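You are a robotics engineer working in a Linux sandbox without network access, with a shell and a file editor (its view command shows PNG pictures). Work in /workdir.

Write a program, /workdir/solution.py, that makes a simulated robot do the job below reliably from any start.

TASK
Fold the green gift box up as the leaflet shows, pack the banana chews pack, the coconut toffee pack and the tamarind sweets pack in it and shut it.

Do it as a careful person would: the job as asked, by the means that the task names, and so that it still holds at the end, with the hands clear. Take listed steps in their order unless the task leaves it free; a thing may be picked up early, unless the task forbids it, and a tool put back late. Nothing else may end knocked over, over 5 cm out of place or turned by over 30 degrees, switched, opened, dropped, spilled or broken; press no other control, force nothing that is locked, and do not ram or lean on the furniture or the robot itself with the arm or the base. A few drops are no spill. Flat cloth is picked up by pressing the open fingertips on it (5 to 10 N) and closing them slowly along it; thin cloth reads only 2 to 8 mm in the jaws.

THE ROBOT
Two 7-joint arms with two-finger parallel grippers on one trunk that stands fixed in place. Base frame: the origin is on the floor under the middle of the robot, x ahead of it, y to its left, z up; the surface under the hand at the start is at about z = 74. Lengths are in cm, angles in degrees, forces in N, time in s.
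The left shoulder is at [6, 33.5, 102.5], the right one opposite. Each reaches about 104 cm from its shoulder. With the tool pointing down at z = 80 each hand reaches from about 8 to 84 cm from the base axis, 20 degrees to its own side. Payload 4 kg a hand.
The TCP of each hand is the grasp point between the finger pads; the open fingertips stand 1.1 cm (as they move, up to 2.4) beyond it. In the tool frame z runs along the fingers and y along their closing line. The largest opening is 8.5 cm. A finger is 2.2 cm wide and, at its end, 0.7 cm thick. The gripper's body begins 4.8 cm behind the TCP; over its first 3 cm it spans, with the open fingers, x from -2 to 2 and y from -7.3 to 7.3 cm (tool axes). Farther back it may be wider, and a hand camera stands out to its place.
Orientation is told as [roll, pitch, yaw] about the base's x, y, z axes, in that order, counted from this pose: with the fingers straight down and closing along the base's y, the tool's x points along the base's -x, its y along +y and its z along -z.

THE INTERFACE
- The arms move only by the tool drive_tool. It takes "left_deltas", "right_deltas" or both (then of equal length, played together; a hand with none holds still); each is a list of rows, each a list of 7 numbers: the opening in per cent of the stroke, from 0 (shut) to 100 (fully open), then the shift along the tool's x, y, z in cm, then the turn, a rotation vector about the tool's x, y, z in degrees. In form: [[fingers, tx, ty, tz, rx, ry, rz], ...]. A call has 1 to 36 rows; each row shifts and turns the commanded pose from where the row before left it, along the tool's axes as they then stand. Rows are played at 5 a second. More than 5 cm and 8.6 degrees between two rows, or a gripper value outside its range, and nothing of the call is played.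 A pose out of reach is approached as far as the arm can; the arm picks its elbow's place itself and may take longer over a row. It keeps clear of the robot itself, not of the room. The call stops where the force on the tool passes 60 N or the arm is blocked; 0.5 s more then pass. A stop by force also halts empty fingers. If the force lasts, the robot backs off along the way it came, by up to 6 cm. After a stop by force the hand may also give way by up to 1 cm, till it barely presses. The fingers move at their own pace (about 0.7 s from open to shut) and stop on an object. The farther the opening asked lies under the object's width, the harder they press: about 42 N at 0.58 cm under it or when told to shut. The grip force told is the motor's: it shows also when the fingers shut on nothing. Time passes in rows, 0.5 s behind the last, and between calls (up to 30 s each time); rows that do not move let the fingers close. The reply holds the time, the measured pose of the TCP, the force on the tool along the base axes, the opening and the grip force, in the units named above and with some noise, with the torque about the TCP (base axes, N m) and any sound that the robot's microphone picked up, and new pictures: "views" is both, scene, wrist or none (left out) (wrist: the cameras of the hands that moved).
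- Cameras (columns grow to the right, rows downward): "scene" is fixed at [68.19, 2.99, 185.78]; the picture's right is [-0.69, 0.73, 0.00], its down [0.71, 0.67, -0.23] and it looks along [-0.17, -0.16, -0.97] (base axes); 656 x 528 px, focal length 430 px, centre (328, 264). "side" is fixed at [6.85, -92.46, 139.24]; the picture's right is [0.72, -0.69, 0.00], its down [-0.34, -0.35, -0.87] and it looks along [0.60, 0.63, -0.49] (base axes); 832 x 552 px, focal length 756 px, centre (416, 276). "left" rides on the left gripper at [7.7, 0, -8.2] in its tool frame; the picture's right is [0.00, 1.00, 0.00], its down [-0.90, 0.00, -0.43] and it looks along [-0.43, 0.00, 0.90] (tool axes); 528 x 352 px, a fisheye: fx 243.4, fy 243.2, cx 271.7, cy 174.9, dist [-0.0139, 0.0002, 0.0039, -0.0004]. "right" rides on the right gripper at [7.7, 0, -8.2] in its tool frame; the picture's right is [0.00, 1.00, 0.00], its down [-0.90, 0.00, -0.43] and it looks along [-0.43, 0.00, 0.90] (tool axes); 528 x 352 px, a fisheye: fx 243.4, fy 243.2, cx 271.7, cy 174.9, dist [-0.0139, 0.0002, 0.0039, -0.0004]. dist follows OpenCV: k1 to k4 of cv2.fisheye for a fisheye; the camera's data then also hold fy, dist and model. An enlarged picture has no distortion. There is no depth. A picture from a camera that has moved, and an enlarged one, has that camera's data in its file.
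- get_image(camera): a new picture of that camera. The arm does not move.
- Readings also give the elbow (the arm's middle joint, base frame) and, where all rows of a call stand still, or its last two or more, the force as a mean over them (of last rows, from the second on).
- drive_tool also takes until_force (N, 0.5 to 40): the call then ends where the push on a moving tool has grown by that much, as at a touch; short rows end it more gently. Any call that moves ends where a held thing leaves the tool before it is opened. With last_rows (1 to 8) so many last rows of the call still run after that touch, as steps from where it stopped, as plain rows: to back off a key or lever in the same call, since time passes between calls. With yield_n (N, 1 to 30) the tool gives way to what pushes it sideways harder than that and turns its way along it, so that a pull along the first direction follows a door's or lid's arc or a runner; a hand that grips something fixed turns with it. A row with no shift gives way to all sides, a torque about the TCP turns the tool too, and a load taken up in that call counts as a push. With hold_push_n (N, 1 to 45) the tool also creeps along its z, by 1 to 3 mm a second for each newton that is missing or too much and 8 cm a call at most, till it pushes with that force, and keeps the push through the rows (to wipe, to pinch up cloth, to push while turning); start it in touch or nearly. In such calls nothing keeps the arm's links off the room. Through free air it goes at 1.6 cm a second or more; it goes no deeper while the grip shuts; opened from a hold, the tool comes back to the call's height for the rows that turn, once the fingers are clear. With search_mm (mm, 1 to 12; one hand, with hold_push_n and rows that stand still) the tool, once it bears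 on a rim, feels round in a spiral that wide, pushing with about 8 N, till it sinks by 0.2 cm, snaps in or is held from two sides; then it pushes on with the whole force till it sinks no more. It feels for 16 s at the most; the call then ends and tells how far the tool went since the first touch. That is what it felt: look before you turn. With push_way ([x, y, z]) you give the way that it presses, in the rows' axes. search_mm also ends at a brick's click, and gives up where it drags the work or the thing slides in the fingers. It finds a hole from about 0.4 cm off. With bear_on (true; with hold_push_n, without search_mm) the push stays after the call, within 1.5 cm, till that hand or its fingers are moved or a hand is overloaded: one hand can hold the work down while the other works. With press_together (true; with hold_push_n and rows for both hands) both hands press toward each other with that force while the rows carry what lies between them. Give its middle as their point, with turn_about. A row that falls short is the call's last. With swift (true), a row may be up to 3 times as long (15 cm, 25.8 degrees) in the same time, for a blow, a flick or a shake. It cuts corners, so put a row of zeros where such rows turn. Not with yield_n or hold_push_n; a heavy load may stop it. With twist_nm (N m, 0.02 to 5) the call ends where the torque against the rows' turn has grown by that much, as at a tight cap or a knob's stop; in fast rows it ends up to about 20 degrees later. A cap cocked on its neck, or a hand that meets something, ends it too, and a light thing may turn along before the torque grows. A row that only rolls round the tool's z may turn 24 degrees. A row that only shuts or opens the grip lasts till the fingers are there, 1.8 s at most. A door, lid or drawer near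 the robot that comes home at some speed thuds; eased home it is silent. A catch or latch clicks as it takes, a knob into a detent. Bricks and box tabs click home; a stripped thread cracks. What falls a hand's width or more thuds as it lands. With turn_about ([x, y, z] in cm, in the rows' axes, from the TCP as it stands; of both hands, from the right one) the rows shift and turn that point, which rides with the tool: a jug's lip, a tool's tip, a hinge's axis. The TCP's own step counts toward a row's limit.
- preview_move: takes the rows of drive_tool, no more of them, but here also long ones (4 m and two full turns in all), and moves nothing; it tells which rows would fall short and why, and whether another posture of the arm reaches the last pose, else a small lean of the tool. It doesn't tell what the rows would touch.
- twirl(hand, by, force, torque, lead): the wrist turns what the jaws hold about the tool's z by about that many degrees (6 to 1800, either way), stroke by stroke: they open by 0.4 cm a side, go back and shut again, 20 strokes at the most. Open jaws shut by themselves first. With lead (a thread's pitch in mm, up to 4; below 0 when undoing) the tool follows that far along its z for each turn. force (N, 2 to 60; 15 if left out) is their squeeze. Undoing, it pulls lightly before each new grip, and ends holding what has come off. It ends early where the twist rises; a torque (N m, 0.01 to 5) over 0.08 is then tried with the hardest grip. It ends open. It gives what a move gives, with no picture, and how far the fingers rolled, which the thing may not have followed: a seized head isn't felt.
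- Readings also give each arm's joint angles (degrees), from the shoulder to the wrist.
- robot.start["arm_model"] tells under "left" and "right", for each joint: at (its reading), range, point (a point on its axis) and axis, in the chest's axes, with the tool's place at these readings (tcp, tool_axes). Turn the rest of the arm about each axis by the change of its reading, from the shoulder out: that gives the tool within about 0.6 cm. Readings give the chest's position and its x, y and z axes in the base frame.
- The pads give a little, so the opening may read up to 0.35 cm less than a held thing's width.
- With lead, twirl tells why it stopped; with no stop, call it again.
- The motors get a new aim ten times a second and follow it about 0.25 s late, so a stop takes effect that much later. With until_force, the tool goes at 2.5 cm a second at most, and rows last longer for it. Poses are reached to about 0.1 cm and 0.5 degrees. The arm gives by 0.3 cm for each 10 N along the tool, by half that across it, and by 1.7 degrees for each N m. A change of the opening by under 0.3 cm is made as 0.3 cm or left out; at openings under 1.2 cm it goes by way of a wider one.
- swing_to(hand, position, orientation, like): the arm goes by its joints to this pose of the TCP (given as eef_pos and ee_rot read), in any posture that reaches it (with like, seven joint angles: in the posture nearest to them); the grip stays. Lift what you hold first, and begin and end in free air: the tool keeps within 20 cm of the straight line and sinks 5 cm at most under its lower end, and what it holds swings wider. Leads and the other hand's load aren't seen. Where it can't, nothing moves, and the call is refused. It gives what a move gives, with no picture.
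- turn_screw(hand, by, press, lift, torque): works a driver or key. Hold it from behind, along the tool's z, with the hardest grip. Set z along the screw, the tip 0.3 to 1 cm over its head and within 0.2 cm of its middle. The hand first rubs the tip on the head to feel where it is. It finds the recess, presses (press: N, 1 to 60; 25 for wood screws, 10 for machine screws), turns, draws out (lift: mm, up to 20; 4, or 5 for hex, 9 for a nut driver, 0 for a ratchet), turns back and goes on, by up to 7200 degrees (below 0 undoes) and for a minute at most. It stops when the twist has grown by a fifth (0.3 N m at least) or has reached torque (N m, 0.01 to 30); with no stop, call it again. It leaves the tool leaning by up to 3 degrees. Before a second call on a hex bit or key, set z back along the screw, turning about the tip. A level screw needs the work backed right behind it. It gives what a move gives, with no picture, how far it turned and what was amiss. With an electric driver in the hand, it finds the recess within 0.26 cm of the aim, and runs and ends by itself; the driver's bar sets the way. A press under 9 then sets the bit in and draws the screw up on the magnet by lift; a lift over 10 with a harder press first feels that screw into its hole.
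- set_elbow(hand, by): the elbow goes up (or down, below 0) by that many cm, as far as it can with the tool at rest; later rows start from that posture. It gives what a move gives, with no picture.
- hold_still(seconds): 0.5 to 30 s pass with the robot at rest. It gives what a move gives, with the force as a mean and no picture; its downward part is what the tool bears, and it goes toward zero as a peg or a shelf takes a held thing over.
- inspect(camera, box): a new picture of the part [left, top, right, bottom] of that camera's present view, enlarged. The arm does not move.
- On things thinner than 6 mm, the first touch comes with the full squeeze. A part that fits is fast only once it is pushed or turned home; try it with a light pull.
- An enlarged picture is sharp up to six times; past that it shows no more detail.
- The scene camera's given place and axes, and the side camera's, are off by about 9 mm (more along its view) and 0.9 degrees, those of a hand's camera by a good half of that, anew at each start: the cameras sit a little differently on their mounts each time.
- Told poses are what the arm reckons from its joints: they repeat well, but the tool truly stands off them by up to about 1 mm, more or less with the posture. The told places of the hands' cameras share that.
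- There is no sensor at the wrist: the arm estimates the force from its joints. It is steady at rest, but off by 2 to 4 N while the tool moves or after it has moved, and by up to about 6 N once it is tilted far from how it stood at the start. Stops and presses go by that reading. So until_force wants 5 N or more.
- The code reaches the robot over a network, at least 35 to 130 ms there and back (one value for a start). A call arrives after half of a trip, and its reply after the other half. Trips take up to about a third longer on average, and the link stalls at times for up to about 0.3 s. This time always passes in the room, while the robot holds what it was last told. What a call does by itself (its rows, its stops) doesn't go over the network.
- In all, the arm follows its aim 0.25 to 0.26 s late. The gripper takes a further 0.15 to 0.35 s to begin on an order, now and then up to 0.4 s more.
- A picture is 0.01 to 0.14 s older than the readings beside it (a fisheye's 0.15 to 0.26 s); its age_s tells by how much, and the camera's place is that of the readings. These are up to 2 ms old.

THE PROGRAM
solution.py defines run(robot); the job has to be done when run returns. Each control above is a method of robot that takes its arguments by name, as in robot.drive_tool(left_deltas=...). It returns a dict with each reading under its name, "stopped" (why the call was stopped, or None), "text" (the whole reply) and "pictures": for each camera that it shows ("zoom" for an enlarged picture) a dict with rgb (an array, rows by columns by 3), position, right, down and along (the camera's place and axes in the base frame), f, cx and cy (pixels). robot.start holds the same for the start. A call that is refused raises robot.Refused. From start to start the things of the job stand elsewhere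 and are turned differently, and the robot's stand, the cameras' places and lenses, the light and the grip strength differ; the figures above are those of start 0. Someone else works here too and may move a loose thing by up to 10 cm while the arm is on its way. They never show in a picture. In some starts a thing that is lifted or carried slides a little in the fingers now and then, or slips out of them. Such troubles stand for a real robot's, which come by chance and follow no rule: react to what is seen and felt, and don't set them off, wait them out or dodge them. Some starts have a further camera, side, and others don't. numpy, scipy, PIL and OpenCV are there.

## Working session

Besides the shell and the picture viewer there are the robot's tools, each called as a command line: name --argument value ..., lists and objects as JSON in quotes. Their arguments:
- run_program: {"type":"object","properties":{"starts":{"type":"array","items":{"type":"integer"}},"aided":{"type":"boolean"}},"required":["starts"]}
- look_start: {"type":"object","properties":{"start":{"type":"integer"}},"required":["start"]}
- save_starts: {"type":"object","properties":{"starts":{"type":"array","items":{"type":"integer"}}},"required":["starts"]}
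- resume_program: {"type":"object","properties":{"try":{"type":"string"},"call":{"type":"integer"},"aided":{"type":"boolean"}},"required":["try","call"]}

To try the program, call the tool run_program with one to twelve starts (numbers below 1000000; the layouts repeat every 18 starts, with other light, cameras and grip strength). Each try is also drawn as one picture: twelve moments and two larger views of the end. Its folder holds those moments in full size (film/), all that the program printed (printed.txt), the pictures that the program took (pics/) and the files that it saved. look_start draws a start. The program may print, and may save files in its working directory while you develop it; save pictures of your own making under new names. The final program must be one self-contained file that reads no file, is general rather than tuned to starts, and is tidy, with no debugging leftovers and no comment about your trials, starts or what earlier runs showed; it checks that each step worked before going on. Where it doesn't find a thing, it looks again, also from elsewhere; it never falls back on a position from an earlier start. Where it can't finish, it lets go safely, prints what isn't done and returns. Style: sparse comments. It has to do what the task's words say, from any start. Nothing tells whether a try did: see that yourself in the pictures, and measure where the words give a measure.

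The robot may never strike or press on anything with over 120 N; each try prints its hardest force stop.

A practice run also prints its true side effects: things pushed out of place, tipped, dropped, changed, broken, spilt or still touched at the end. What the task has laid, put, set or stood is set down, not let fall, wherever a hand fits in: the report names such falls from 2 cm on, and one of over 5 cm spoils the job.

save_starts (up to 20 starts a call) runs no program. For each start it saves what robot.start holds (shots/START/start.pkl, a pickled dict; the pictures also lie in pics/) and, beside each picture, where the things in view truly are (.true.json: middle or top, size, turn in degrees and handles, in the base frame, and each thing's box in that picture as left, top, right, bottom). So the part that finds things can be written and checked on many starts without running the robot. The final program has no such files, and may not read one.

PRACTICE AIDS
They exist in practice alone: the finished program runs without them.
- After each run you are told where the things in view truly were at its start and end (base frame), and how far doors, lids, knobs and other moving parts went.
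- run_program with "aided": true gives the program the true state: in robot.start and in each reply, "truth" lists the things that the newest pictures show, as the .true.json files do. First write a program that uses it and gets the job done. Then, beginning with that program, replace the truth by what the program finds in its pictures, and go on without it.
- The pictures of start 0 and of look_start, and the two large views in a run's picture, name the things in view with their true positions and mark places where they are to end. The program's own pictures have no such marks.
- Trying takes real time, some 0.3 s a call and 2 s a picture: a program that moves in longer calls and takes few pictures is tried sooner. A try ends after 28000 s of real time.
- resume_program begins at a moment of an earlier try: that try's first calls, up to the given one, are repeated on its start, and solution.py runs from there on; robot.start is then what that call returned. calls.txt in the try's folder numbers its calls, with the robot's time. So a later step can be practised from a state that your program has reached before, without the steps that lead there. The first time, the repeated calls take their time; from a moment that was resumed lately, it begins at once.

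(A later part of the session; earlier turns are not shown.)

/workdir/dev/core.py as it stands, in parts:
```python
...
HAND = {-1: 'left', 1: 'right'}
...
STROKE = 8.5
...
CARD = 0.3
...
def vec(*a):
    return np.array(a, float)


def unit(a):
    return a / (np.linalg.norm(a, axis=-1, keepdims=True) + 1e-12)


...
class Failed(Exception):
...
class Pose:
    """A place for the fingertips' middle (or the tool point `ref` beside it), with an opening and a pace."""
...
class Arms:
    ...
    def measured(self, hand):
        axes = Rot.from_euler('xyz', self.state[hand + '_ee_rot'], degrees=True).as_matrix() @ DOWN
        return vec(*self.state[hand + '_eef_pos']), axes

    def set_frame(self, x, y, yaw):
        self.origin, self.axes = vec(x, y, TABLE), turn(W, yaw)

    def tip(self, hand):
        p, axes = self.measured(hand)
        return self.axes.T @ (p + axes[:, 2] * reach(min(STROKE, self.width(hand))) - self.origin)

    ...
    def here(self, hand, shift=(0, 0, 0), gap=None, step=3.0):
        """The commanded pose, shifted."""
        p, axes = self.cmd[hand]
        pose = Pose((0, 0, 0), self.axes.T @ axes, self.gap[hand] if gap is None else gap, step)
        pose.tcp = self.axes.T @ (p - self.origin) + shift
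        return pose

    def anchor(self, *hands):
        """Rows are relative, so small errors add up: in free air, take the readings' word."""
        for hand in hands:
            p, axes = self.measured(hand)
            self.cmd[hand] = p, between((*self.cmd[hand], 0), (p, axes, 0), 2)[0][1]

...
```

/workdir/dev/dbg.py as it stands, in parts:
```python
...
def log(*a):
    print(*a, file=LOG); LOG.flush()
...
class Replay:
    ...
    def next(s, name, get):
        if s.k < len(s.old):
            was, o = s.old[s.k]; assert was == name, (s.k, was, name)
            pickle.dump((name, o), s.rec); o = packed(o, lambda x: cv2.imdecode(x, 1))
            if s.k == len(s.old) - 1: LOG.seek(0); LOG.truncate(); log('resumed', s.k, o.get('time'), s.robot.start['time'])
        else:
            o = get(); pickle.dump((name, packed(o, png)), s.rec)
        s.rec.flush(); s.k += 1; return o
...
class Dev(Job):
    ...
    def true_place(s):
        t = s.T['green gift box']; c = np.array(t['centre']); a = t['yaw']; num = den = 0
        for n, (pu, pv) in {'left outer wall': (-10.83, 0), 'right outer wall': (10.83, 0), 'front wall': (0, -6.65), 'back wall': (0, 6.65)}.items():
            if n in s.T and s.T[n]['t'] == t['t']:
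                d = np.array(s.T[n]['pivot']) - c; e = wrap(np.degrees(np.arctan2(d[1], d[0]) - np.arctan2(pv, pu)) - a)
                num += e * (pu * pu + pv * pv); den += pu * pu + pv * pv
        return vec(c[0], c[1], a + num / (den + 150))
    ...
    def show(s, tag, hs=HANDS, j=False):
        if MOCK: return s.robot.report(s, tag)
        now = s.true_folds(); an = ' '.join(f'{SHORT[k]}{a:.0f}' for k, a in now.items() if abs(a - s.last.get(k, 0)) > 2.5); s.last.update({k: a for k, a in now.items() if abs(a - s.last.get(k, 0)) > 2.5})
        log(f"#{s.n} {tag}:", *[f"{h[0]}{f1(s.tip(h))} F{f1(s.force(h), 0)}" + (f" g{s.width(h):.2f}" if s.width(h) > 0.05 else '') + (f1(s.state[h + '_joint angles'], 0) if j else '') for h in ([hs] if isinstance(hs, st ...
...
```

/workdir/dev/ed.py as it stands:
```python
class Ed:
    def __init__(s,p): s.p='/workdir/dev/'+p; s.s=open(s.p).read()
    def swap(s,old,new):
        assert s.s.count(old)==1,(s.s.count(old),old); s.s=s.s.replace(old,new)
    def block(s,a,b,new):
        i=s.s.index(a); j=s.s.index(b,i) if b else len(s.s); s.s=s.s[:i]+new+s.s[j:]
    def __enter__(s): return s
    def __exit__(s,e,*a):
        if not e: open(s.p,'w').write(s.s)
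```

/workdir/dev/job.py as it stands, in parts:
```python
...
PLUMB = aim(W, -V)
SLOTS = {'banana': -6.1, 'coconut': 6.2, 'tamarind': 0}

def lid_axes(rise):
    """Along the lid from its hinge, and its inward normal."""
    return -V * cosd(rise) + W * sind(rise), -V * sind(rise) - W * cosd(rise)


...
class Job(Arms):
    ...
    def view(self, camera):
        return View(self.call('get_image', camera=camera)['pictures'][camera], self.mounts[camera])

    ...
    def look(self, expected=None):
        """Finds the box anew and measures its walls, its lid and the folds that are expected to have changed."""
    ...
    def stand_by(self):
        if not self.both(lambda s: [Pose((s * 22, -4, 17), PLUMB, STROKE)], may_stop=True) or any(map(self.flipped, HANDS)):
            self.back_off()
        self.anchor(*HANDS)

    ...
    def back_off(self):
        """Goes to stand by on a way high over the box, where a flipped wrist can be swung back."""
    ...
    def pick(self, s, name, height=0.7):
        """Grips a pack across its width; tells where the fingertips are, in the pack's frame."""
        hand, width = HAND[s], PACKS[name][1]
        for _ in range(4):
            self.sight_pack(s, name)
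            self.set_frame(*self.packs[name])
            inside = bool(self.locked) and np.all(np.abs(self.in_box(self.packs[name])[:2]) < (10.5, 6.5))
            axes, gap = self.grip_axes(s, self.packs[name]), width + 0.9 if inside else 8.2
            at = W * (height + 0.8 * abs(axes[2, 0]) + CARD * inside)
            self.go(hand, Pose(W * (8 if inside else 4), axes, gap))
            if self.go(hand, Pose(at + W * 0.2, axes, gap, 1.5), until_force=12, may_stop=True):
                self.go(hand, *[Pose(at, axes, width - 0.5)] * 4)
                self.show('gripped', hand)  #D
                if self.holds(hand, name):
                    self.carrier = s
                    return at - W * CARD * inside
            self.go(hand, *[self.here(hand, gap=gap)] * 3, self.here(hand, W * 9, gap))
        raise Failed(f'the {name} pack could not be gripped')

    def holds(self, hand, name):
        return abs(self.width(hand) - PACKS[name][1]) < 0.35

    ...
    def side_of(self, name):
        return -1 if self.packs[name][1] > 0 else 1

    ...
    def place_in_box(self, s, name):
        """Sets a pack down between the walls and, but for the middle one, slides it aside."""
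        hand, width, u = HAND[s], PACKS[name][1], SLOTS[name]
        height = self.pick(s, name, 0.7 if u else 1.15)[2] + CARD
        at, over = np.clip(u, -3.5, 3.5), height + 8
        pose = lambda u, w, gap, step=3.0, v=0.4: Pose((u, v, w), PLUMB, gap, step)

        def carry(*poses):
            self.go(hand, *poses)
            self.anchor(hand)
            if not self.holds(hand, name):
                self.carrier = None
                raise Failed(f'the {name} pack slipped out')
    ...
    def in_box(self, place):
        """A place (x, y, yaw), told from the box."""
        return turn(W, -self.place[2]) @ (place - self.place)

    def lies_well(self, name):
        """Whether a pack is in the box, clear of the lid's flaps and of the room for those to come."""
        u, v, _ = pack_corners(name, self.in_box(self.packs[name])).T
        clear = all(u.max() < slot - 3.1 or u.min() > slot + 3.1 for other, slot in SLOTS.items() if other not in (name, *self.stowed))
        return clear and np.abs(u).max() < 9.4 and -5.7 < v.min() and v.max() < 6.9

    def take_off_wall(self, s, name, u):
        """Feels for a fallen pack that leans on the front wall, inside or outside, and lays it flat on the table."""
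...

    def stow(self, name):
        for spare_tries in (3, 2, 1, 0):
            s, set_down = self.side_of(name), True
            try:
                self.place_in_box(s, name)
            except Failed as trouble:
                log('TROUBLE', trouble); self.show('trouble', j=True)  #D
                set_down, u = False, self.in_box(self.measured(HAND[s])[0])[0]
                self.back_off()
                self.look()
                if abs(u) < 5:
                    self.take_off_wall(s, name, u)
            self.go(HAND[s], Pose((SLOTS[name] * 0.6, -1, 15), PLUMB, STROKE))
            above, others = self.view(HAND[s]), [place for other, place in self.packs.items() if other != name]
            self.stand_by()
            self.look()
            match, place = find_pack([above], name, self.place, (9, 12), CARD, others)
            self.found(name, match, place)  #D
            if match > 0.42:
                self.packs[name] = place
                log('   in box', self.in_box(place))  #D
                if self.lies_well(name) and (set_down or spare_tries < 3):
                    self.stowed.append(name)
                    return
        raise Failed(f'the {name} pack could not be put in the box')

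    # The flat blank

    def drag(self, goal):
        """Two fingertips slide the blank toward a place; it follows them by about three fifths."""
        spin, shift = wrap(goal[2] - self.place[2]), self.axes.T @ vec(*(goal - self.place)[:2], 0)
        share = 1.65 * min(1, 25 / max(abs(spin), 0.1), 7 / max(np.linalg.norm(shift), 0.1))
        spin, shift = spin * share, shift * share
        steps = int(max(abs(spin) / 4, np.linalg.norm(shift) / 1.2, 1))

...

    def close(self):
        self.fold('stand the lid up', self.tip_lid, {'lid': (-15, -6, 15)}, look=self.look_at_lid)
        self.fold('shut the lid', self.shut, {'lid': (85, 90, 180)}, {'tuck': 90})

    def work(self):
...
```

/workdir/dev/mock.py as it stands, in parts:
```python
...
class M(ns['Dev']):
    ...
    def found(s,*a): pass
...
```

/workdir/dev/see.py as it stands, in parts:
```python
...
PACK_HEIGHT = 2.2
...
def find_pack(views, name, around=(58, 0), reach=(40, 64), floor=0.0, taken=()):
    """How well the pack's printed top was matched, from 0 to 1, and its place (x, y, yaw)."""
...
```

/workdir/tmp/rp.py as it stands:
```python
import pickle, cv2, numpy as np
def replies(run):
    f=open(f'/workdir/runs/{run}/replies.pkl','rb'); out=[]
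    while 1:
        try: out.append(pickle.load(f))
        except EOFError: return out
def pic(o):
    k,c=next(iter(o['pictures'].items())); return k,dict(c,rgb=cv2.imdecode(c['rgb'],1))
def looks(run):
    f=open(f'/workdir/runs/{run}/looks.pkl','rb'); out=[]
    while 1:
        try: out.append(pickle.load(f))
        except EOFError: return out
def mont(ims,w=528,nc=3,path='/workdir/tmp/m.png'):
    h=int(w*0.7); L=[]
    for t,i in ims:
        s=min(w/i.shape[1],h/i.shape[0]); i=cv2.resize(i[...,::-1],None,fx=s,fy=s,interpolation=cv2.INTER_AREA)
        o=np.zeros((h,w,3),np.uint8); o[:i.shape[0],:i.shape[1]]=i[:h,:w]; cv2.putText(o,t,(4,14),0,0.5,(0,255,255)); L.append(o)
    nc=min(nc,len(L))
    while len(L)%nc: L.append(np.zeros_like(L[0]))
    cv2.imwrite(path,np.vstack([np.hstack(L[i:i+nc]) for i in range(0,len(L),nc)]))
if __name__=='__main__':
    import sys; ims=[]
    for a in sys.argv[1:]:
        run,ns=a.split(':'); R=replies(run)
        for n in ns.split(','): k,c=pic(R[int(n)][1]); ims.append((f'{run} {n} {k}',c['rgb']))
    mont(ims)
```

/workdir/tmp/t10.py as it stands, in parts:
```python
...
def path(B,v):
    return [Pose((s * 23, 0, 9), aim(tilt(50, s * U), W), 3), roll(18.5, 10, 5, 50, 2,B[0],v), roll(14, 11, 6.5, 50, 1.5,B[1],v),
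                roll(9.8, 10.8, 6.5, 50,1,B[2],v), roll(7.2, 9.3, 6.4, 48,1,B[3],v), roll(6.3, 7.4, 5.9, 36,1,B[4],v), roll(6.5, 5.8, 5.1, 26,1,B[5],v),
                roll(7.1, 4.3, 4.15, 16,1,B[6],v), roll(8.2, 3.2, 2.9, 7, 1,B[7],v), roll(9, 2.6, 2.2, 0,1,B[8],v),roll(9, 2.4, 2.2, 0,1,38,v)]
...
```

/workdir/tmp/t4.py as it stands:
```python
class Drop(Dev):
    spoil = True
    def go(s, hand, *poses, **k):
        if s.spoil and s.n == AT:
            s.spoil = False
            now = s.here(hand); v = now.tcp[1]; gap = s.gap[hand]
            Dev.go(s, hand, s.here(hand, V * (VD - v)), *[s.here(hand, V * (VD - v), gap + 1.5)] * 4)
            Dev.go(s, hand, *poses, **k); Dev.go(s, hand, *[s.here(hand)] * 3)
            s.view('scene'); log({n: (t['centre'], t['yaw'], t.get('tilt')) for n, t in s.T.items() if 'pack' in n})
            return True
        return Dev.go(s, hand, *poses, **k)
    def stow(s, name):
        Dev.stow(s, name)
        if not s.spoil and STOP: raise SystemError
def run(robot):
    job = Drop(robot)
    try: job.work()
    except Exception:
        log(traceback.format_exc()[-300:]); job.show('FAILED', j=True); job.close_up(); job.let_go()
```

```bash
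cd /workdir; d=$(ls -d runs/* | tail -1); echo $d; grep -vE "^ +(File|self|~|try|if not|\^)|^$" $d/log.txt | cut -c1-200
```

```text
runs/067_start103
resumed 321 800.1 801.1
{'banana chews pack': ([54.9, 17.6, 75.4], 1.0, 0), 'coconut toffee pack': ([54.5, 5.4, 75.4], -2.0, 0), 'tamarind sweets pack': ([51.8, 12.1, 75.4], 179.0, 0)}
TROUBLE the tamarind pack slipped out
#325 trouble: l[-22.0 -4.1 16.9] F[4 1 -1] g8.51[-33 35 -50 97 30 62 154] r[-0.0 0.4 9.4] F[-1 -3 3] g4.13[32 61 -31 46 28 78 125] box[-0.1 -0.2 -0.1] RW94 LW92
   #329>> right hand out of reach, approached as far as the arm can: row 6 (row 6: joint 3, 4, 5, 6 at its end (1 is at the shoulder); short by 3.0 cm and 2.0 degrees)
#335 LOOK t857 [54.1 11.5 -90.4] q0.92 box[-0.1 -0.1 0.1] LID-28
#338 felt: r[0.1 -4.5 12.6] F[-1 -4 2] g4.08[28 73 -74 32 54 103 119] box[-0.1 -0.1 0.1] 
#341 felt: r[0.1 -8.9 12.5] F[-1 -1 3] g4.16[24 59 -68 79 69 79 83] box[-0.1 -0.1 0.1] 
#348 LOOK t881 [54.1 11.5 -90.3] q0.92 box[-0.1 -0.1 0.0] LID-28/-28
#348 tamarind 0.76 [52.0 12.3 180.0] err[0.2 0.2 1.0]
   in box [ -0.8  -2.1 270.3]
#350 tamarind 0.79 [51.9 12.0 180.0] err[0.1 -0.1 1.0]
   #352>> stopped in row 5 (left hand): the force on the tool changed by as much as was asked; the commanded pose now lies on the row's line, as far along as the tool got
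#355 tamarind 0.78 [51.9 12.0 179.0] err[0.1 -0.1 0.0]
   #357>> stopped in row 5 (left hand): the force on the tool changed by as much as was asked; the commanded pose now lies on the row's line, as far along as the tool got
#360 tamarind 0.78 [51.9 12.0 179.0] err[0.1 -0.1 0.0]
   #362>> stopped in row 5 (left hand): the force on the tool changed by as much as was asked; the commanded pose now lies on the row's line, as far along as the tool got
#365 tamarind 0.78 [51.9 12.0 179.0] err[0.1 -0.1 0.0]
   #367>> stopped in row 5 (left hand): the force on the tool changed by as much as was asked; the commanded pose now lies on the row's line, as far along as the tool got
TROUBLE the tamarind pack could not be gripped
#368 trouble: l[-0.1 -0.1 11.5] F[1 2 -1] g5.52[-1 44 -45 88 34 62 129] r[1.6 22.5 17.0] F[2 -2 2] g8.48[-10 57 -80 86 56 84 108] box[-0.1 -0.1 0.1] 
#378 LOOK t936 [54.1 11.5 -90.4] q0.92 box[-0.1 -0.1 0.1] LID-28/-28
#381 felt: l[-0.6 -4.5 12.5] F[2 1 -3] g4.13[-0 50 -44 75 24 79 138] box[-0.1 -0.1 0.1] 
#384 felt: l[-0.6 -8.9 12.5] F[2 1 -0] g4.08[6 26 -37 114 41 38 110] box[-0.1 -0.1 0.1] 
#391 LOOK t960 [54.1 11.5 -90.4] q0.91 box[-0.1 -0.1 0.1] LID-28
#391 tamarind 0.76 [51.6 12.0 180.0] err[-0.2 -0.1 1.0]
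   in box [ -0.5  -2.5 270.4]
#393 tamarind 0.78 [51.9 12.0 179.0] err[0.1 -0.1 0.0]
   #395>> stopped in row 5 (left hand): the force on the tool changed by as much as was asked; the commanded pose now lies on the row's line, as far along as the tool got
#398 tamarind 0.80 [51.9 12.0 180.0] err[0.1 -0.1 1.0]
   #400>> stopped in row 5 (left hand): the force on the tool changed by as much as was asked; the commanded pose now lies on the row's line, as far along as the tool got
#403 tamarind 0.79 [51.9 12.0 180.0] err[0.1 -0.1 1.0]
   #405>> stopped in row 5 (left hand): the force on the tool changed by as much as was asked; the commanded pose now lies on the row's line, as far along as the tool got
#408 tamarind 0.79 [51.9 12.0 179.0] err[0.1 -0.1 0.0]
   #410>> stopped in row 5 (left hand): the force on the tool changed by as much as was asked; the commanded pose now lies on the row's line, as far along as the tool got
TROUBLE the tamarind pack could not be gripped
#411 trouble: l[0.0 -0.1 11.4] F[-1 2 -1] g5.52[0 43 -42 88 32 61 131] r[1.5 22.6 17.0] F[1 -0 3] g8.48[-10 57 -80 86 56 83 109] box[-0.1 -0.1 0.2] 
#421 LOOK t1013 [54.1 11.5 -90.3] q0.91 box[-0.1 -0.1 0.0] LID-28/-28
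#424 felt: l[-0.7 -4.5 12.4] F[1 1 -4] g4.08[1 50 -42 75 22 78 139] box[-0.1 -0.1 0.0] 
#427 felt: l[-0.6 -8.9 12.4] F[3 1 -2] g4.03[9 26 -33 115 39 37 112] box[-0.1 -0.1 -0.0] 
#434 LOOK t1038 [54.1 11.5 -90.3] q0.91 box[-0.1 -0.1 -0.0] LID-28/-28
#434 tamarind 0.74 [51.7 12.0 180.0] err[-0.1 -0.1 1.0]
   in box [ -0.5  -2.4 270.3]
#436 tamarind 0.78 [52.0 12.1 179.0] err[0.2 0.0 0.0]
   #438>> stopped in row 5 (left hand): the force on the tool changed by as much as was asked; the commanded pose now lies on the row's line, as far along as the tool got
#441 tamarind 0.80 [51.9 12.0 180.0] err[0.1 -0.1 1.0]
   #443>> stopped in row 5 (left hand): the force on the tool changed by as much as was asked; the commanded pose now lies on the row's line, as far along as the tool got
#446 tamarind 0.77 [51.9 12.0 179.0] err[0.1 -0.1 0.0]
   #448>> stopped in row 5 (left hand): the force on the tool changed by as much as was asked; the commanded pose now lies on the row's line, as far along as the tool got
#451 tamarind 0.79 [51.9 12.0 179.0] err[0.1 -0.1 0.0]
   #453>> stopped in row 5 (left hand): the force on the tool changed by as much as was asked; the commanded pose now lies on the row's line, as far along as the tool got
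TROUBLE the tamarind pack could not be gripped
#454 trouble: l[0.0 -0.1 11.4] F[0 2 -2] g5.52[1 42 -39 88 29 60 133] r[1.5 22.5 17.0] F[1 0 2] g8.48[-10 56 -79 86 55 83 109] box[-0.1 -0.1 -0.0] 
#464 LOOK t1092 [54.1 11.5 -90.3] q0.92 box[-0.1 -0.1 -0.0] LID-28/-28
#467 felt: l[-0.6 -4.5 12.5] F[2 -1 -1] g4.13[2 49 -40 75 21 78 140] box[-0.1 -0.1 -0.0] 
#470 felt: l[-0.6 -8.9 12.4] F[3 1 -1] g4.13[11 25 -30 115 38 37 113] box[-0.1 -0.1 -0.1] 
#477 LOOK t1117 [54.1 11.5 -90.3] q0.91 box[-0.1 -0.1 -0.0] LID-28/-28
#477 tamarind 0.77 [51.7 12.1 180.0] err[-0.1 -0.0 1.0]
   in box [ -0.5  -2.4 270.3]
work
    Dev.stow(s, name)
    raise Failed(f'the {name} pack could not be put in the box')
<run_path>.Failed: the tamarind pack could not be put in the box
#477 FAILED: l[-21.9 -4.1 17.0] F[2 0 -1] g8.51[-26 31 -38 97 21 59 161] r[22.0 -4.0 17.0] F[0 -4 3] g8.48[-10 56 -78 86 55 83 109] box[-0.1 -0.1 -0.0] 
```

```bash
cd /workdir; python3 - <<'EOF'
import sys; sys.path.insert(0,'dev')
from ed import Ed
with Ed('job.py') as e:
    e.swap("width + 0.9 if inside else 8.2", "width + 0.7 if inside else 8.2")
    e.swap("""                    return at - W * CARD * inside
""", """                    return at - W * CARD * inside
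            elif inside:
                # A finger has landed on the next pack: spreading the jaws drags that aside.
                self.go(hand, *[Pose(self.tip(hand) - W * 0.2, axes, gap + 1.2)] * 4, self.here(hand, W * 2, gap + 1.2))
                self.show('spread', hand)  #D
""")
EOF
dev/mk "RESUME = ('053_start103', 321); AT = 321; VD = -3.8; STOP = False
$(cat tmp/t4.py)"
```

```text
(no output)
```

resume_program --try "053_start103" --call 321 --aided true

```text
start 103: the program ran to its end; ended at 1185 s after 171 calls; force stops 0; side effects: none; picture: runs/068_start103/film.png
truly, at the start (base frame, cm): green gift box middle [59.4, 6.3, 74.1], turned -167.0 degrees; banana chews pack middle [48.5, 34.7, 75.1], turned 81.0 degrees; green gift box inside top [59.5, 5.9, 74.3], turned -167.0 degrees; coconut toffee pack middle [63.2, 29.0, 75.1], turned -90.0 degrees; tamarind sweets pack middle [42.9, -30.5, 75.1], turned -167.0 degrees; green gift box right back ear middle [48.5, -6.3, 74.1], turned to 0.0 degrees (shut 90.0, open 0.0); green gift box front wall middle [57.2, 15.9, 74.1], turned to 0.0 degrees (shut 90.0, open 0.0); green gift box right lid wing middle [52.1, -15.7, 74.1], turned to 0.0 degrees (shut 90.0, open 0.0); green gift box right wall top middle [42.2, 2.3, 74.1], turned to 0.0 degrees (shut 90.0, open 0.0); green gift box right outer wall middle [45.7, 3.1, 74.1], turned to 0.0 degrees (shut 90.0, open 0.0); green gift box right inner wall middle [38.7, 1.5, 74.1], turned to 0.0 degrees (shut 90.0, open 0.0); green gift box right front ear middle [44.0, 12.8, 74.1], turned to -0.0 degrees (shut 90.0, open 0.0); green gift box left front ear middle [70.3, 18.9, 74.1], turned to -0.0 degrees (shut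 90.0, open 0.0); green gift box back wall middle [61.7, -3.3, 74.1], turned to -0.0 degrees (shut 90.0, open 0.0); green gift box lid middle [63.9, -12.8, 74.1], turned to 0.0 degrees (shut 90.0, open 0.0); green gift box tuck flap middle [66.0, -22.0, 74.1], turned to -0.0 degrees (shut 90.0, open 0.0)
truly, at the end (base frame, cm): green gift box middle [50.8, 11.6, 74.1], turned -90.0 degrees; banana chews pack middle [51.7, 18.4, 75.4], turned -5.0 degrees; coconut toffee pack middle [51.4, 5.1, 75.4], turned -1.0 degrees; tamarind sweets pack middle [51.6, 11.6, 75.4], turned 180.0 degrees; green gift box right wall top middle [50.7, 1.1, 80.7], turned to 83.5 degrees (shut 90.0, open 0.0); green gift box left wall top middle [50.8, 22.1, 80.6], turned to 91.9 degrees (shut 90.0, open 0.0); green gift box right lid wing middle [50.2, 2.1, 79.8], turned to 94.2 degrees (shut 90.0, open 0.0); green gift box left lid wing middle [50.3, 21.2, 79.8], turned to 92.5 degrees (shut 90.0, open 0.0); green gift box right outer wall middle [50.7, 0.7, 77.4], turned to 89.6 degrees (shut 90.0, open 0.0); green gift box left outer wall middle [50.8, 22.5, 77.4], turned to 89.6 degrees (shut 90.0, open 0.0); green gift box right inner wall middle [50.7, 1.5, 77.5], turned to 95.8 degrees (shut 90.0, open 0.0); green gift box left inner wall middle [50.8, 21.7, 77.4], turned to 87.5 degrees (shut 90.0, open 0.0); green gift box lid middle [50.9, 11.6, 82.1], turned to 75.9 degrees (shut 90.0, open 0.0); green gift box tuck flap middle [44.5, 11.6, 80.6], turned to 100.5 degrees (shut 90.0, open 0.0); green gift box front wall middle [44.1, 11.6, 77.4], turned to 89.8 degrees (shut 90.0, open 0.0); green gift box back wall middle [57.3, 11.6, 77.4], turned to 91.2 degrees (shut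 90.0, open 0.0)
truly, parts that move: green gift box right back ear turns from 90 (shut) to 0 (open) degrees: 0 at the start, 0 to 89.6 on the way, 89.6 at the end; green gift box front wall turns from 90 (shut) to 0 (open) degrees: 0 at the start, 0 to 90.3 on the way, 89.8 at the end; green gift box right lid wing turns from 90 (shut) to 0 (open) degrees: 0 at the start, 0 to 94.3 on the way, 94.2 at the end; green gift box right wall top turns from 90 (shut) to 0 (open) degrees: 0 at the start, 0 to 83.7 on the way, 83.5 at the end; green gift box right outer wall turns from 90 (shut) to 0 (open) degrees: 0 at the start, 0 to 89.6 on the way, 89.6 at the end; green gift box right inner wall turns from 90 (shut) to 0 (open) degrees: 0 at the start, 0 to 95.8 on the way, 95.8 at the end; green gift box right front ear turns from 90 (shut) to 0 (open) degrees: -0 at the start, -0 to 89.6 on the way, 89.6 at the end; green gift box left front ear turns from 90 (shut) to 0 (open) degrees: -0 at the start, -0 to 89.6 on the way, 89.6 at the end
```

```bash
cd /workdir; d=$(ls -d runs/* | tail -1); echo $d; grep -vE "LOOK|^ +(File|self|~|try|if not|\^)|^$" $d/log.txt | cut -c1-150 | head -50
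```

```text
runs/068_start103
resumed 321 800.1 801.1
{'banana chews pack': ([54.9, 17.6, 75.4], 1.0, 0), 'coconut toffee pack': ([54.5, 5.4, 75.4], -2.0, 0), 'tamarind sweets pack': ([51.8, 12.1, 75.4], 
TROUBLE the tamarind pack slipped out
#325 trouble: l[-22.0 -4.1 16.9] F[4 1 -1] g8.51[-33 35 -50 97 30 62 154] r[-0.0 0.4 9.4] F[-1 -3 4] g4.13[32 61 -31 46 28 78 125] box[-0.1 -0.2 -0.1]
   #329>> right hand out of reach, approached as far as the arm can: row 6 (row 6: joint 3, 4, 5, 6 at its end (1 is at the shoulder); short by 3.0 cm
#338 felt: r[-0.0 -4.5 12.5] F[-0 -4 2] g4.13[28 73 -73 32 54 103 119] box[-0.1 -0.1 0.1] 
#341 felt: r[0.1 -8.8 12.6] F[-1 0 1] g4.13[24 58 -68 80 70 79 83] box[-0.1 -0.1 0.1] 
#348 tamarind 0.75 [51.8 12.2 180.0] err[-0.0 0.1 1.0]
   in box [ -0.7  -2.3 270.4]
#350 tamarind 0.79 [51.9 12.0 180.0] err[0.1 -0.1 1.0]
   #352>> stopped in row 5 (left hand): the force on the tool changed by as much as was asked; the commanded pose now lies on the row's line, as far a
#353 spread: l[-0.0 0.0 4.7] F[-1 2 -2] g6.53 box[-0.1 -0.1 0.1] 
#356 tamarind 0.78 [51.9 12.0 180.0] err[0.1 -0.1 1.0]
   #358>> stopped in row 5 (left hand): the force on the tool changed by as much as was asked; the commanded pose now lies on the row's line, as far a
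#359 spread: l[0.1 0.0 4.7] F[-2 1 -2] g6.53 box[-0.1 -0.1 0.1] 
#362 tamarind 0.79 [51.9 12.0 180.0] err[0.1 -0.1 1.0]
   #364>> stopped in row 5 (left hand): the force on the tool changed by as much as was asked; the commanded pose now lies on the row's line, as far a
#365 spread: l[-0.0 0.0 4.8] F[0 2 -1] g6.53 box[-0.1 -0.1 0.1] 
#368 tamarind 0.77 [51.9 12.0 180.0] err[0.1 -0.1 1.0]
   #370>> stopped in row 5 (left hand): the force on the tool changed by as much as was asked; the commanded pose now lies on the row's line, as far a
#371 spread: l[0.0 0.0 4.8] F[-0 4 -2] g6.53 box[-0.1 -0.1 0.1] 
TROUBLE the tamarind pack could not be gripped
#372 trouble: l[-0.0 0.1 13.4] F[1 3 -3] g5.31[-1 43 -45 86 32 64 129] r[1.9 22.5 17.1] F[2 -1 1] g8.51[-10 57 -80 86 56 84 108] box[-0.1 -0.1 0.1] 
#385 felt: l[-0.6 -4.5 12.4] F[2 0 -1] g4.08[0 50 -44 75 24 79 138] box[-0.1 -0.1 0.0] 
#388 felt: l[-0.6 -8.8 12.4] F[2 1 -3] g4.08[7 27 -36 114 42 39 109] box[-0.1 -0.1 -0.0] 
#395 tamarind 0.73 [51.6 11.9 180.0] err[-0.2 -0.2 1.0]
   in box [ -0.4  -2.5 270.3]
#397 tamarind 0.77 [52.0 12.1 180.0] err[0.2 -0.0 1.0]
   #399>> stopped in row 5 (left hand): the force on the tool changed by as much as was asked; the commanded pose now lies on the row's line, as far a
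#400 spread: l[0.0 -0.1 4.7] F[-1 4 -1] g6.53 box[-0.1 -0.1 -0.0] 
#403 tamarind 0.78 [51.9 12.0 180.0] err[0.1 -0.1 1.0]
   #405>> stopped in row 5 (left hand): the force on the tool changed by as much as was asked; the commanded pose now lies on the row's line, as far a
#406 spread: l[-0.0 -0.0 4.8] F[-0 3 -3] g6.53 box[-0.1 -0.1 -0.0] 
#409 tamarind 0.78 [51.9 12.0 179.0] err[0.1 -0.1 0.0]
   #411>> stopped in row 5 (left hand): the force on the tool changed by as much as was asked; the commanded pose now lies on the row's line, as far a
#412 spread: l[0.1 -0.1 4.6] F[0 1 -1] g6.56 box[-0.1 -0.1 -0.0] 
#415 tamarind 0.78 [51.9 12.0 179.0] err[0.1 -0.1 0.0]
   #417>> stopped in row 5 (left hand): the force on the tool changed by as much as was asked; the commanded pose now lies on the row's line, as far a
#418 spread: l[-0.0 0.1 4.7] F[-1 2 -4] g6.53 box[-0.1 -0.1 -0.0] 
TROUBLE the tamarind pack could not be gripped
#419 trouble: l[-0.0 -0.0 13.4] F[1 3 -2] g5.31[-0 42 -43 87 31 64 132] r[1.5 22.6 17.0] F[3 -1 1] g8.51[-10 56 -79 86 56 83 109] box[-0.1 -0.1 0.0] 
#432 felt: l[-0.6 -4.5 12.5] F[2 -0 -2] g4.13[0 50 -42 75 23 79 138] box[-0.1 -0.1 0.0] 
#435 felt: l[-0.7 -8.9 12.5] F[2 2 -2] g4.08[9 26 -33 115 39 38 111] box[-0.1 -0.1 -0.0] 
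#442 tamarind 0.76 [51.8 12.1 180.0] err[0.0 -0.0 1.0]
   in box [ -0.5  -2.3 270.3]
#444 tamarind 0.79 [51.9 12.0 180.0] err[0.1 -0.1 1.0]
#447 gripped: l[0.0 -0.1 1.6] F[-0 2 2] g4.61 box[-0.0 -0.1 -0.1] 
#450 tamarind 0.65 [54.2 11.5 180.0] err[-0.1 -0.1 1.0]
#451 down: l[0.1 0.7 1.6] F[3 1 -1] g4.61 box[-0.0 -0.1 -0.1] 
#459 tamarind 0.82 [54.7 11.5 179.0] err[-0.1 -0.1 0.0]
```

```bash
cd /workdir; tail -22 runs/068*/log.txt | cut -c1-220; python3 - <<'EOF'
import sys; sys.path.insert(0,'tmp')
from rp import *
R=replies('068_start103')
for n in range(322,len(R)):
    o=R[n][1]
    t=[t for t in o.get('truth',[]) if t['name'].startswith('banana')]
    if t and R[n][0]=='get_image' and n%3==0: print(n, t[0]['centre'], t[0]['yaw'], end=' | ')
EOF
python3 tmp/rp.py 068_start103:342,344,356,444,455,457
```

```text
#459 STEP stand the lid up
#467 LOOK t1099 [54.0 11.5 -90.0] q0.91 box[-0.1 -0.1 -0.2] LID-4/-6
#468 STEP shut the lid
#470 low: l[-0.1 -3.1 8.3] F[2 1 0] g5.04[9 30 -16 120 11 7 61] box[-0.2 0.3 -0.3] LID72 TK111
#471 shut: l[-0.0 -4.4 7.4] F[3 4 12] g7.28 box[-0.2 -1.4 -0.3] LID76 TK102
   #473>> stopped in row 5 (left hand): the held thing left the tool; the commanded pose is now the measured one
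#478 LOOK t1140 [52.4 11.6 -90.2] q1.00 box[-0.1 -0.1 -0.1] LID78/76 TK92/100
NOT DONE shut the lid
#479 low: l[-0.1 -6.1 13.6] F[4 1 -1] g4.96[16 30 -18 97 11 55 52] box[-0.1 -0.1 -0.1] 
#480 shut: l[0.1 -4.2 7.4] F[-1 2 13] g7.28 box[0.0 -1.4 -0.0] 
   #482>> stopped in row 5 (left hand): the held thing left the tool; the commanded pose is now the measured one
#487 LOOK t1175 [50.8 11.5 -90.1] q1.00 box[-0.1 0.0 -0.0] LID78/76 TK92/100
NOT DONE shut the lid
^^^^^^^^^^^^^^^^^^^^^
  File "solution.py", line 1344, in fold
    log(f'#{s.n} STEP', what); Job.fold(s, what, *a, **k)
                               ~~~~~~~~^^^^^^^^^^^^^^^^^^
  File "solution.py", line 1238, in fold
    raise Failed(f'could not {what}')
<run_path>.Failed: could not shut the lid

#487 FAILED: l[-22.1 -2.4 16.9] F[2 1 -2] g8.29[-29 29 -41 101 22 58 161] r[21.9 -2.5 17.0] F[0 -3 1] g8.51[-10 55 -79 89 55 82 107] box[-0.1 0.0 -0.0] 
348 [54.9, 17.6, 75.4] 1.0 | 381 [54.9, 17.6, 75.4] 0.0 | 429 [54.9, 18.4, 75.4] -5.0 | 438 [54.9, 18.4, 75.4] -5.0 | 441 [54.9, 18.4, 75.4] -5.0 | 444 [54.9, 18.4, 75.4] -5.0 | 450 [54.9, 18.4, 75.4] -5.0 | 459 [54.9, 18.4, 75.4] -5.0 | 477 [53.3, 18.6, 75.4] -5.0 | 486 [51.7, 18.4, 75.4] -5.0 | Traceback (most recent call last):
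  File "/workdir/tmp/rp.py", line 26, in <module>
    for n in ns.split(','): k,c=pic(R[int(n)][1]); ims.append((f'{run} {n} {k}',c['rgb']))
                                ~~~^^^^^^^^^^^^^^
  File "/workdir/tmp/rp.py", line 8, in pic
    k,c=next(iter(o['pictures'].items())); return k,dict(c,rgb=cv2.imdecode(c['rgb'],1))
        ~~~~^^^^^^^^^^^^^^^^^^^^^^^^^^^^^
StopIteration
```

```bash
cd /workdir; python3 - <<'EOF'
import sys; sys.path.insert(0,'dev')
from ed import Ed
with Ed('job.py') as e:
    e.block("            elif inside:\n", "            self.go(hand, *[self.here(hand, gap=gap)] * 3, self.here(hand, W * 9, gap))", "")
EOF
cat > tmp/t5.py <<'EOF'
def run(robot):
    j = Dev(robot); j.overview = j.view('scene'); j.view('left'); j.place = j.true_place(); j.set_frame(*j.place)
    def where(name):
        j.view('scene'); t = next(t for n, t in j.T.items() if n.startswith(name)); return j.in_box(vec(*t['centre'][:2], t['yaw']))
    for name, shift, depth in (('tamarind', (0.8, 2.5), 0.2), ('tamarind', (0.8, 0), 0.1), ('tamarind', (-0.8, 0), 0.3), ('banana', (0.6, 0), 0.2), ('banana', (-0.6, 0), 0.2), ('tamarind', (-0.6, 0), 0.2)):
        a = where(name); top = CARD + PACK_HEIGHT
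        p = lambda k, w, step: Pose((a[0] + shift[0] * k, a[1] + shift[1] * k, w), PLUMB, 0, step)
        j.go('left', p(0, 12, 3)); j.anchor('left')
        j.go('left', p(0, top + 1, 2), p(0, top - depth, 0.3), p(0, top - depth, 0.3)); j.show('down', 'left')
        j.go('left', p(1, top - depth, 0.3)); j.show('slid', 'left')
        j.go('left', p(1, top + 1, 0.4), p(1, 12, 3), Pose((-15, -4, 15), PLUMB))
        log(name, shift, depth, 'moved', where(name) - a)
EOF
dev/mk "$(cat tmp/t5.py)"
```

```text
(no output)
```

resume_program --try "067_start103" --call 348 --aided true

```text
start 103: the program ran to its end; ended at 937 s after 38 calls; force stops 0; side effects: tamarind sweets was dropped, not set down; tamarind sweets pack was let fall 8 cm into its place; picture: runs/069_start103/film.png
truly, at the start (base frame, cm): green gift box middle [59.4, 6.3, 74.1], turned -167.0 degrees; banana chews pack middle [48.5, 34.7, 75.1], turned 81.0 degrees; green gift box inside top [59.5, 5.9, 74.3], turned -167.0 degrees; coconut toffee pack middle [63.2, 29.0, 75.1], turned -90.0 degrees; tamarind sweets pack middle [42.9, -30.5, 75.1], turned -167.0 degrees; green gift box right back ear middle [48.5, -6.3, 74.1], turned to 0.0 degrees (shut 90.0, open 0.0); green gift box front wall middle [57.2, 15.9, 74.1], turned to 0.0 degrees (shut 90.0, open 0.0); green gift box right lid wing middle [52.1, -15.7, 74.1], turned to 0.0 degrees (shut 90.0, open 0.0); green gift box right wall top middle [42.2, 2.3, 74.1], turned to 0.0 degrees (shut 90.0, open 0.0); green gift box right outer wall middle [45.7, 3.1, 74.1], turned to 0.0 degrees (shut 90.0, open 0.0); green gift box right inner wall middle [38.7, 1.5, 74.1], turned to 0.0 degrees (shut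 90.0, open 0.0); green gift box right front ear middle [44.0, 12.8, 74.1], turned to -0.0 degrees (shut 90.0, open 0.0); green gift box left front ear middle [70.3, 18.9, 74.1], turned to -0.0 degrees (shut 90.0, open 0.0); green gift box back wall middle [61.7, -3.3, 74.1], turned to -0.0 degrees (shut 90.0, open 0.0); green gift box lid middle [63.9, -12.8, 74.1], turned to 0.0 degrees (shut 90.0, open 0.0); green gift box tuck flap middle [66.0, -22.0, 74.1], turned to -0.0 degrees (shut 90.0, open 0.0)
truly, at the end (base frame, cm): green gift box middle [54.0, 11.6, 74.1], turned -90.0 degrees; banana chews pack middle [54.9, 17.6, 75.4], turned 1.0 degrees; green gift box inside top [54.4, 11.6, 74.3], turned -90.0 degrees; coconut toffee pack middle [54.5, 5.4, 75.4], turned -2.0 degrees; tamarind sweets pack middle [53.7, 12.0, 75.4], turned -179.0 degrees; green gift box left wall top middle [54.1, 22.1, 80.6], turned to 92.2 degrees (shut 90.0, open 0.0); green gift box left lid wing middle [61.8, 21.2, 87.6], turned to 92.3 degrees (shut 90.0, open 0.0); green gift box left outer wall middle [54.1, 22.5, 77.4], turned to 89.6 degrees (shut 90.0, open 0.0); green gift box left inner wall middle [54.1, 21.8, 77.4], turned to 87.2 degrees (shut 90.0, open 0.0); green gift box left back ear middle [57.8, 22.1, 77.3], turned to 89.6 degrees (shut 90.0, open 0.0); green gift box right wall top middle [53.9, 1.1, 80.7], turned to 83.7 degrees (shut 90.0, open 0.0); green gift box right lid wing middle [61.7, 2.0, 87.6], turned to 94.3 degrees (shut 90.0, open 0.0); green gift box right outer wall middle [53.9, 0.8, 77.4], turned to 89.6 degrees (shut 90.0, open 0.0); green gift box right inner wall middle [53.9, 1.5, 77.5], turned to 95.6 degrees (shut 90.0, open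 0.0); green gift box right back ear middle [57.6, 1.1, 77.3], turned to 89.6 degrees (shut 90.0, open 0.0); green gift box front wall middle [47.4, 11.7, 77.4], turned to 90.3 degrees (shut 90.0, open 0.0)
truly, parts that move: green gift box right back ear turns from 90 (shut) to 0 (open) degrees: 0 at the start, 0 to 89.6 on the way, 89.6 at the end; green gift box front wall turns from 90 (shut) to 0 (open) degrees: 0 at the start, 0 to 90.3 on the way, 90.3 at the end; green gift box right lid wing turns from 90 (shut) to 0 (open) degrees: 0 at the start, 0 to 94.3 on the way, 94.3 at the end; green gift box right wall top turns from 90 (shut) to 0 (open) degrees: 0 at the start, 0 to 83.7 on the way, 83.7 at the end; green gift box right outer wall turns from 90 (shut) to 0 (open) degrees: 0 at the start, 0 to 89.6 on the way, 89.6 at the end; green gift box right inner wall turns from 90 (shut) to 0 (open) degrees: 0 at the start, 0 to 95.6 on the way, 95.6 at the end; green gift box right front ear turns from 90 (shut) to 0 (open) degrees: -0 at the start, -0 to -0 on the way, -0 at the end; green gift box left front ear turns from 90 (shut) to 0 (open) degrees: -0 at the start, -0 to -0 on the way, -0 at the end
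```

```bash
cd /workdir; d=$(ls -d runs/* | tail -1); echo $d; cut -c1-110 $d/log.txt
```

```text
runs/069_start103
#5 down: l[-0.6 -2.1 2.5] F[1 1 1] box[0.0 0.0 -0.0] LT92 RT84 LO90 RO90 RI96 LI87 LBE90 RBE90 FW90 LID-28 BW8
#6 slid: l[0.3 0.3 2.5] F[-0 -1 1] box[0.0 0.0 -0.0] 
tamarind (0.8, 2.5) 0.2 moved [0.6 1.8 0. ]
#11 down: l[0.1 -0.3 2.4] F[2 1 0] box[0.0 0.0 -0.0] 
#12 slid: l[0.9 -0.3 2.5] F[0 2 0] box[0.0 0.0 -0.0] 
tamarind (0.8, 0) 0.1 moved [0.6 0.  0. ]
#17 down: l[0.7 -0.4 2.4] F[1 -1 2] box[0.0 0.0 -0.0] 
#18 slid: l[0.1 -0.4 2.5] F[4 -0 2] box[0.0 0.0 -0.0] 
tamarind (-0.8, 0) 0.3 moved [-0.6  0.1  0. ]
#23 down: l[-5.9 0.9 2.4] F[3 -1 2] box[0.0 0.0 0.0] LW92
#24 slid: l[-5.4 0.9 2.4] F[-0 -0 2] box[0.0 0.0 0.0] 
banana (0.6, 0) 0.2 moved [0. 0. 0.]
#29 down: l[-6.0 0.9 2.5] F[2 -1 3] box[0.0 0.0 0.0] 
#30 slid: l[-6.4 0.9 2.5] F[5 1 3] box[0.0 0.0 0.0] 
banana (-0.6, 0) 0.2 moved [-0.1 -0.   0. ]
#35 down: l[0.0 -0.3 2.4] F[3 -0 3] box[0.0 0.0 -0.0] 
#36 slid: l[-0.4 -0.2 2.4] F[6 1 3] box[0.0 0.0 -0.0] 
tamarind (-0.6, 0) 0.2 moved [  -0.5   -0.  -358. ]
```

```bash
cd /workdir; for n in banana coconut tamarind; do echo $n; cat runs/05[013]_*/log.txt runs/049*/log.txt | grep -B1 "in box" | grep -A1 $n | grep -v '^--' | paste - - | sed -E 's/#[0-9]+ [a-z]+ ([0-9.]+) \[[^]]*\] /\1 /; s/\s+in box//' | tr '\n' ';'; echo; done; cat runs/05[013]_*/log.txt | grep -E "STEP crease the tuck" -B1 | grep -oE "LW[0-9/]+ RW[0-9/]+" | tr '\n' ';'
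```

```text
banana
0.63 err[0.1 -0.1 0.0] [-6.   0.5 91.4];0.61 err[0.2 -0.1 -1.0] [-5.8  0.6 90.5];0.64 err[-0.1 0.1 -1.0] [ -6.1   0.6 270.4];0.70 err[-0.1 0.1 0.0] [-6.1  0.3 91.2];0.71 err[-0.1 -0.1 0.0] [ -5.9   0.5 450.7];0.66 err[-0.1 -0.2 -1.0] [-6.   0.2 90.6];0.61 err[-0.4 0.2 0.0] [ -6.2   0.3 271.3];0.59 err[0.2 0.1 0.0] [ -6.1   0.6 270.5];0.69 err[0.1 0.0 -1.0] [ -6.1   0.6 270.6];0.63 err[-0.2 0.0 -1.0] [ -6.1   0.5 270.4];0.63 err[0.2 -0.2 0.0] [-5.9  0.7 90.7];0.68 err[-0.0 -0.1 0.0] [-6.   0.6 90.8];0.56 err[0.3 0.1 0.0] [ -6.2   0.7 271.3];0.68 err[-0.1 -0.1 0.0] [-5.9  0.4 91.1];0.71 err[-0.1 -0.3 0.0] [-5.8  0.6 91.2];0.60 err[-6.4 0.6 89.0] [ -6.7  -6.1 360.1];0.57 err[-6.5 0.9 -90.0] [ -6.9  -6.2 361.1];0.58 err[-6.5 1.3 89.0] [ -7.3  -6.2 360.2];0.58 err[-0.1 -0.1 -1.0] [-6.1  0.2 90.1];0.66 err[-0.2 0.1 0.0] [-6.5  0.4 91. ];0.61 err[-6.3 1.3 88.0] [ -7.   -6.2 359.4];0.61 err[-6.4 1.2 89.0] [ -6.9  -6.3 360.4];0.60 err[-6.5 -0.5 89.0] [ -5.2  -6.2 360.3];0.54 err[-0.1 0.1 -1.0] [ -6.1   0.3 270.4];0.61 err[-0.1 0.0 0.0] [-6.   0.4 90.5];0.55 err[0.0 -0.2 -1.0] [-6.   0.6 90.5];0.59 err[-6.4 1.0 89.0] [ -7.1  -6.1 360.7];0.60 err[-6.2 1.1 88.0] [ -6.6  -6.1 359.5];0.61 err[-6.1 1.4 88.0] [ -6.9  -6.1 359.5];
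coconut
0.77 err[-0.0 -0.1 0.0] [  6.2   0.4 448.4];0.74 err[0.1 0.0 0.0] [ 6.1  0.5 88.5];0.75 err[-0.1 -0.1 0.0] [  6.3   0.6 268.4];0.75 err[-0.2 0.0 -1.0] [ 6.1  0.7 88.1];0.74 err[0.0 -0.0 -1.0] [  6.2   0.6 267.7];0.75 err[0.0 -0.0 0.0] [ 6.3  0.7 88.6];0.76 err[-0.0 -0.1 0.0] [  6.2   0.4 268.3];0.76 err[-0.0 0.0 -1.0] [  6.1   0.4 267.5];0.75 err[0.1 -0.0 0.0] [  6.2   0.4 448.6];0.75 err[-0.1 0.1 0.0] [ 6.1  0.3 88.4];0.76 err[0.0 -0.0 -1.0] [ 6.3  0.3 87.8];0.77 err[0.2 0.1 -1.0] [ 6.1  0.7 87.8];0.75 err[0.0 -0.0 -1.0] [  6.2   0.4 268.4];0.74 err[-0.1 -0.1 -1.0] [ 6.2  0.5 88.1];0.75 err[-0.1 -0.2 0.0] [ 6.4  0.3 89.1];0.76 err[-0.0 0.2 -1.0] [ 6.   0.6 88. ];0.76 err[-0.1 -0.0 0.0] [  6.1   0.5 269. ];0.74 err[-0.0 0.0 -1.0] [  6.3   0.4 268.4];0.76 err[-0.1 0.0 -1.0] [ 6.2  0.5 88.6];0.75 err[-0.0 -0.1 -1.0] [  6.1   0.6 268.5];
tamarind
0.83 err[-0.0 0.1 0.0] [  0.    0.5 270.4];0.81 err[-0.0 -0.2 0.0] [ 0.1  0.4 90.6];0.82 err[-0.1 -0.2 -1.0] [ 0.2  0.5 89.4];0.80 err[-0.0 0.0 1.0] [-0.   0.5 90.1];0.82 err[-0.1 -0.1 0.0] [  0.    0.7 449.7];0.81 err[-0.1 -0.0 0.0] [ 0.1  0.4 90.6];0.82 err[-0.0 0.2 0.0] [ -0.2   0.7 270.3];0.81 err[-0.1 0.0 0.0] [ -0.2   0.4 270.5];0.82 err[0.0 0.0 1.0] [  0.    0.5 270.6];0.83 err[-0.0 0.1 0.0] [ -0.1   0.4 270.4];0.82 err[-0.1 0.0 0.0] [ -0.    0.4 270.8];0.82 err[-0.0 0.1 1.0] [ -0.    0.5 270.8];0.84 err[-0.0 -0.1 0.0] [ 0.1  0.2 90.3];0.83 err[-0.1 -0.0 0.0] [ 0.1  0.7 90.1];0.83 err[-0.0 0.1 0.0] [ -0.1   0.4 270.2];0.79 err[-0.1 -0.1 0.0] [ 0.1  0.4 89.9];0.84 err[0.0 0.1 0.0] [-0.   0.4 89.9];0.85 err[-0.0 -0.1 0.0] [ -0.    0.4 449.4];0.82 err[0.0 -0.1 1.0] [ 0.   0.7 90.6];0.83 err[-0.2 -0.1 0.0] [ 0.1  0.5 90.5];
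LW93/93 RW93/94;LW92/92 RW94/93;LW92/92 RW93/94;LW93/93 RW91/92;LW94/94 RW93/94;LW95/93 RW92/94;LW93/93 RW92/93;LW91/92 RW95/95;LW93/92 RW91/93;LW93/93 RW90/91;LW94/95 RW92/92;LW93/93 RW92/92;LW96/95 RW92/92;LW94/94 RW91/91;LW96/96 RW89/91;
```

```bash
cd /workdir; python3 - <<'EOF'
import sys; sys.path.insert(0,'dev')
from ed import Ed
with Ed('job.py') as e:
    e.swap("np.abs(u).max() < 9.4 and", "np.abs(u).max() < 9.1 and")
    e.block("    def stow(self, name):", "    # The flat blank", '''    def sight_in_box(self, s, name):
        self.go(HAND[s], Pose((SLOTS[name] * 0.6, -1, 15), PLUMB, STROKE))
        above, others = self.view(HAND[s]), [place for other, place in self.packs.items() if other != name]
        self.stand_by()
        self.look()
        match, place = find_pack([above], name, self.place, (6, 10), CARD, others)
        self.found(name, match, place)  #D
        if match > 0.42:
            self.packs[name] = place
            log('   in box', self.in_box(place))  #D
        return match > 0.42

    def nudge(self, s, name, goal):
        """A fingertip, lightly on a pack's top, slides it along the box's floor."""
        u, v, _ = self.in_box(self.packs[name])
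        start, way = vec(np.clip(u, -5.2, 5.2), v, CARD + PACK_HEIGHT - 0.25), vec(goal - u, 0.4 - v, 0)
        end = start + way * 1.1 + unit(way) * 0.15
        self.go(HAND[s], Pose(start + W * 12, PLUMB))
        self.anchor(HAND[s])
        self.go(HAND[s], Pose(start + W, PLUMB, 0, 2), *[Pose(at, PLUMB, 0, 0.3) for at in (start, end, end + W)], Pose(end + W * 12, PLUMB))
        self.packs[name] = self.packs[name] + self.axes @ way

    def settle(self, name):
        """Slides a pack in the box to its place if need be; tells whether it lies well."""
        s = self.side_of(name)
        for spare_tries in (2, 1, 0):
            if not self.sight_in_box(s, name):
                return False
            if self.lies_well(name) or not spare_tries:
                return self.lies_well(name)
            self.nudge(s, name, SLOTS[name])

    def stow(self, name):
        for spare_tries in (3, 2, 1, 0):
            s, set_down = self.side_of(name), True
            try:
                self.place_in_box(s, name)
            except Failed as trouble:
                log('TROUBLE', trouble); self.show('trouble', j=True)  #D
                set_down, u = False, self.in_box(self.measured(HAND[s])[0])[0]
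                self.back_off()
                self.look()
                if abs(u) < 5:
                    self.take_off_wall(s, name, u)
            if (set_down or not spare_tries) and self.settle(name):
                self.stowed.append(name)
                return
            if self.sight_in_box(s, name):
                # A pack that fell in or lies askew is gripped anew, where the fingers have room.
                self.nudge(s, name, drop_off(name))
                self.stand_by()
        raise Failed(f'the {name} pack could not be put in the box')

''')
    e.swap("at, over = np.clip(u, -3.5, 3.5), height + 8", "at, over = drop_off(name), height + 8")
    e.swap('''def lid_axes(rise):''', '''def drop_off(name):
    """As near to a pack's slot as the open jaws fit between the walls."""
    return np.clip(SLOTS[name], -3.5, 3.5)


def lid_axes(rise):''')
    e.swap('''    def close(self):
''', '''    def close(self):
        for name in self.stowed[:-1]:
            self.settle(name)
''')
EOF
dev/mk "RESUME = ('053_start103', 321); AT = 321; VD = -3.8; STOP = False
$(cat tmp/t4.py)"
```

```text
(no output)
```

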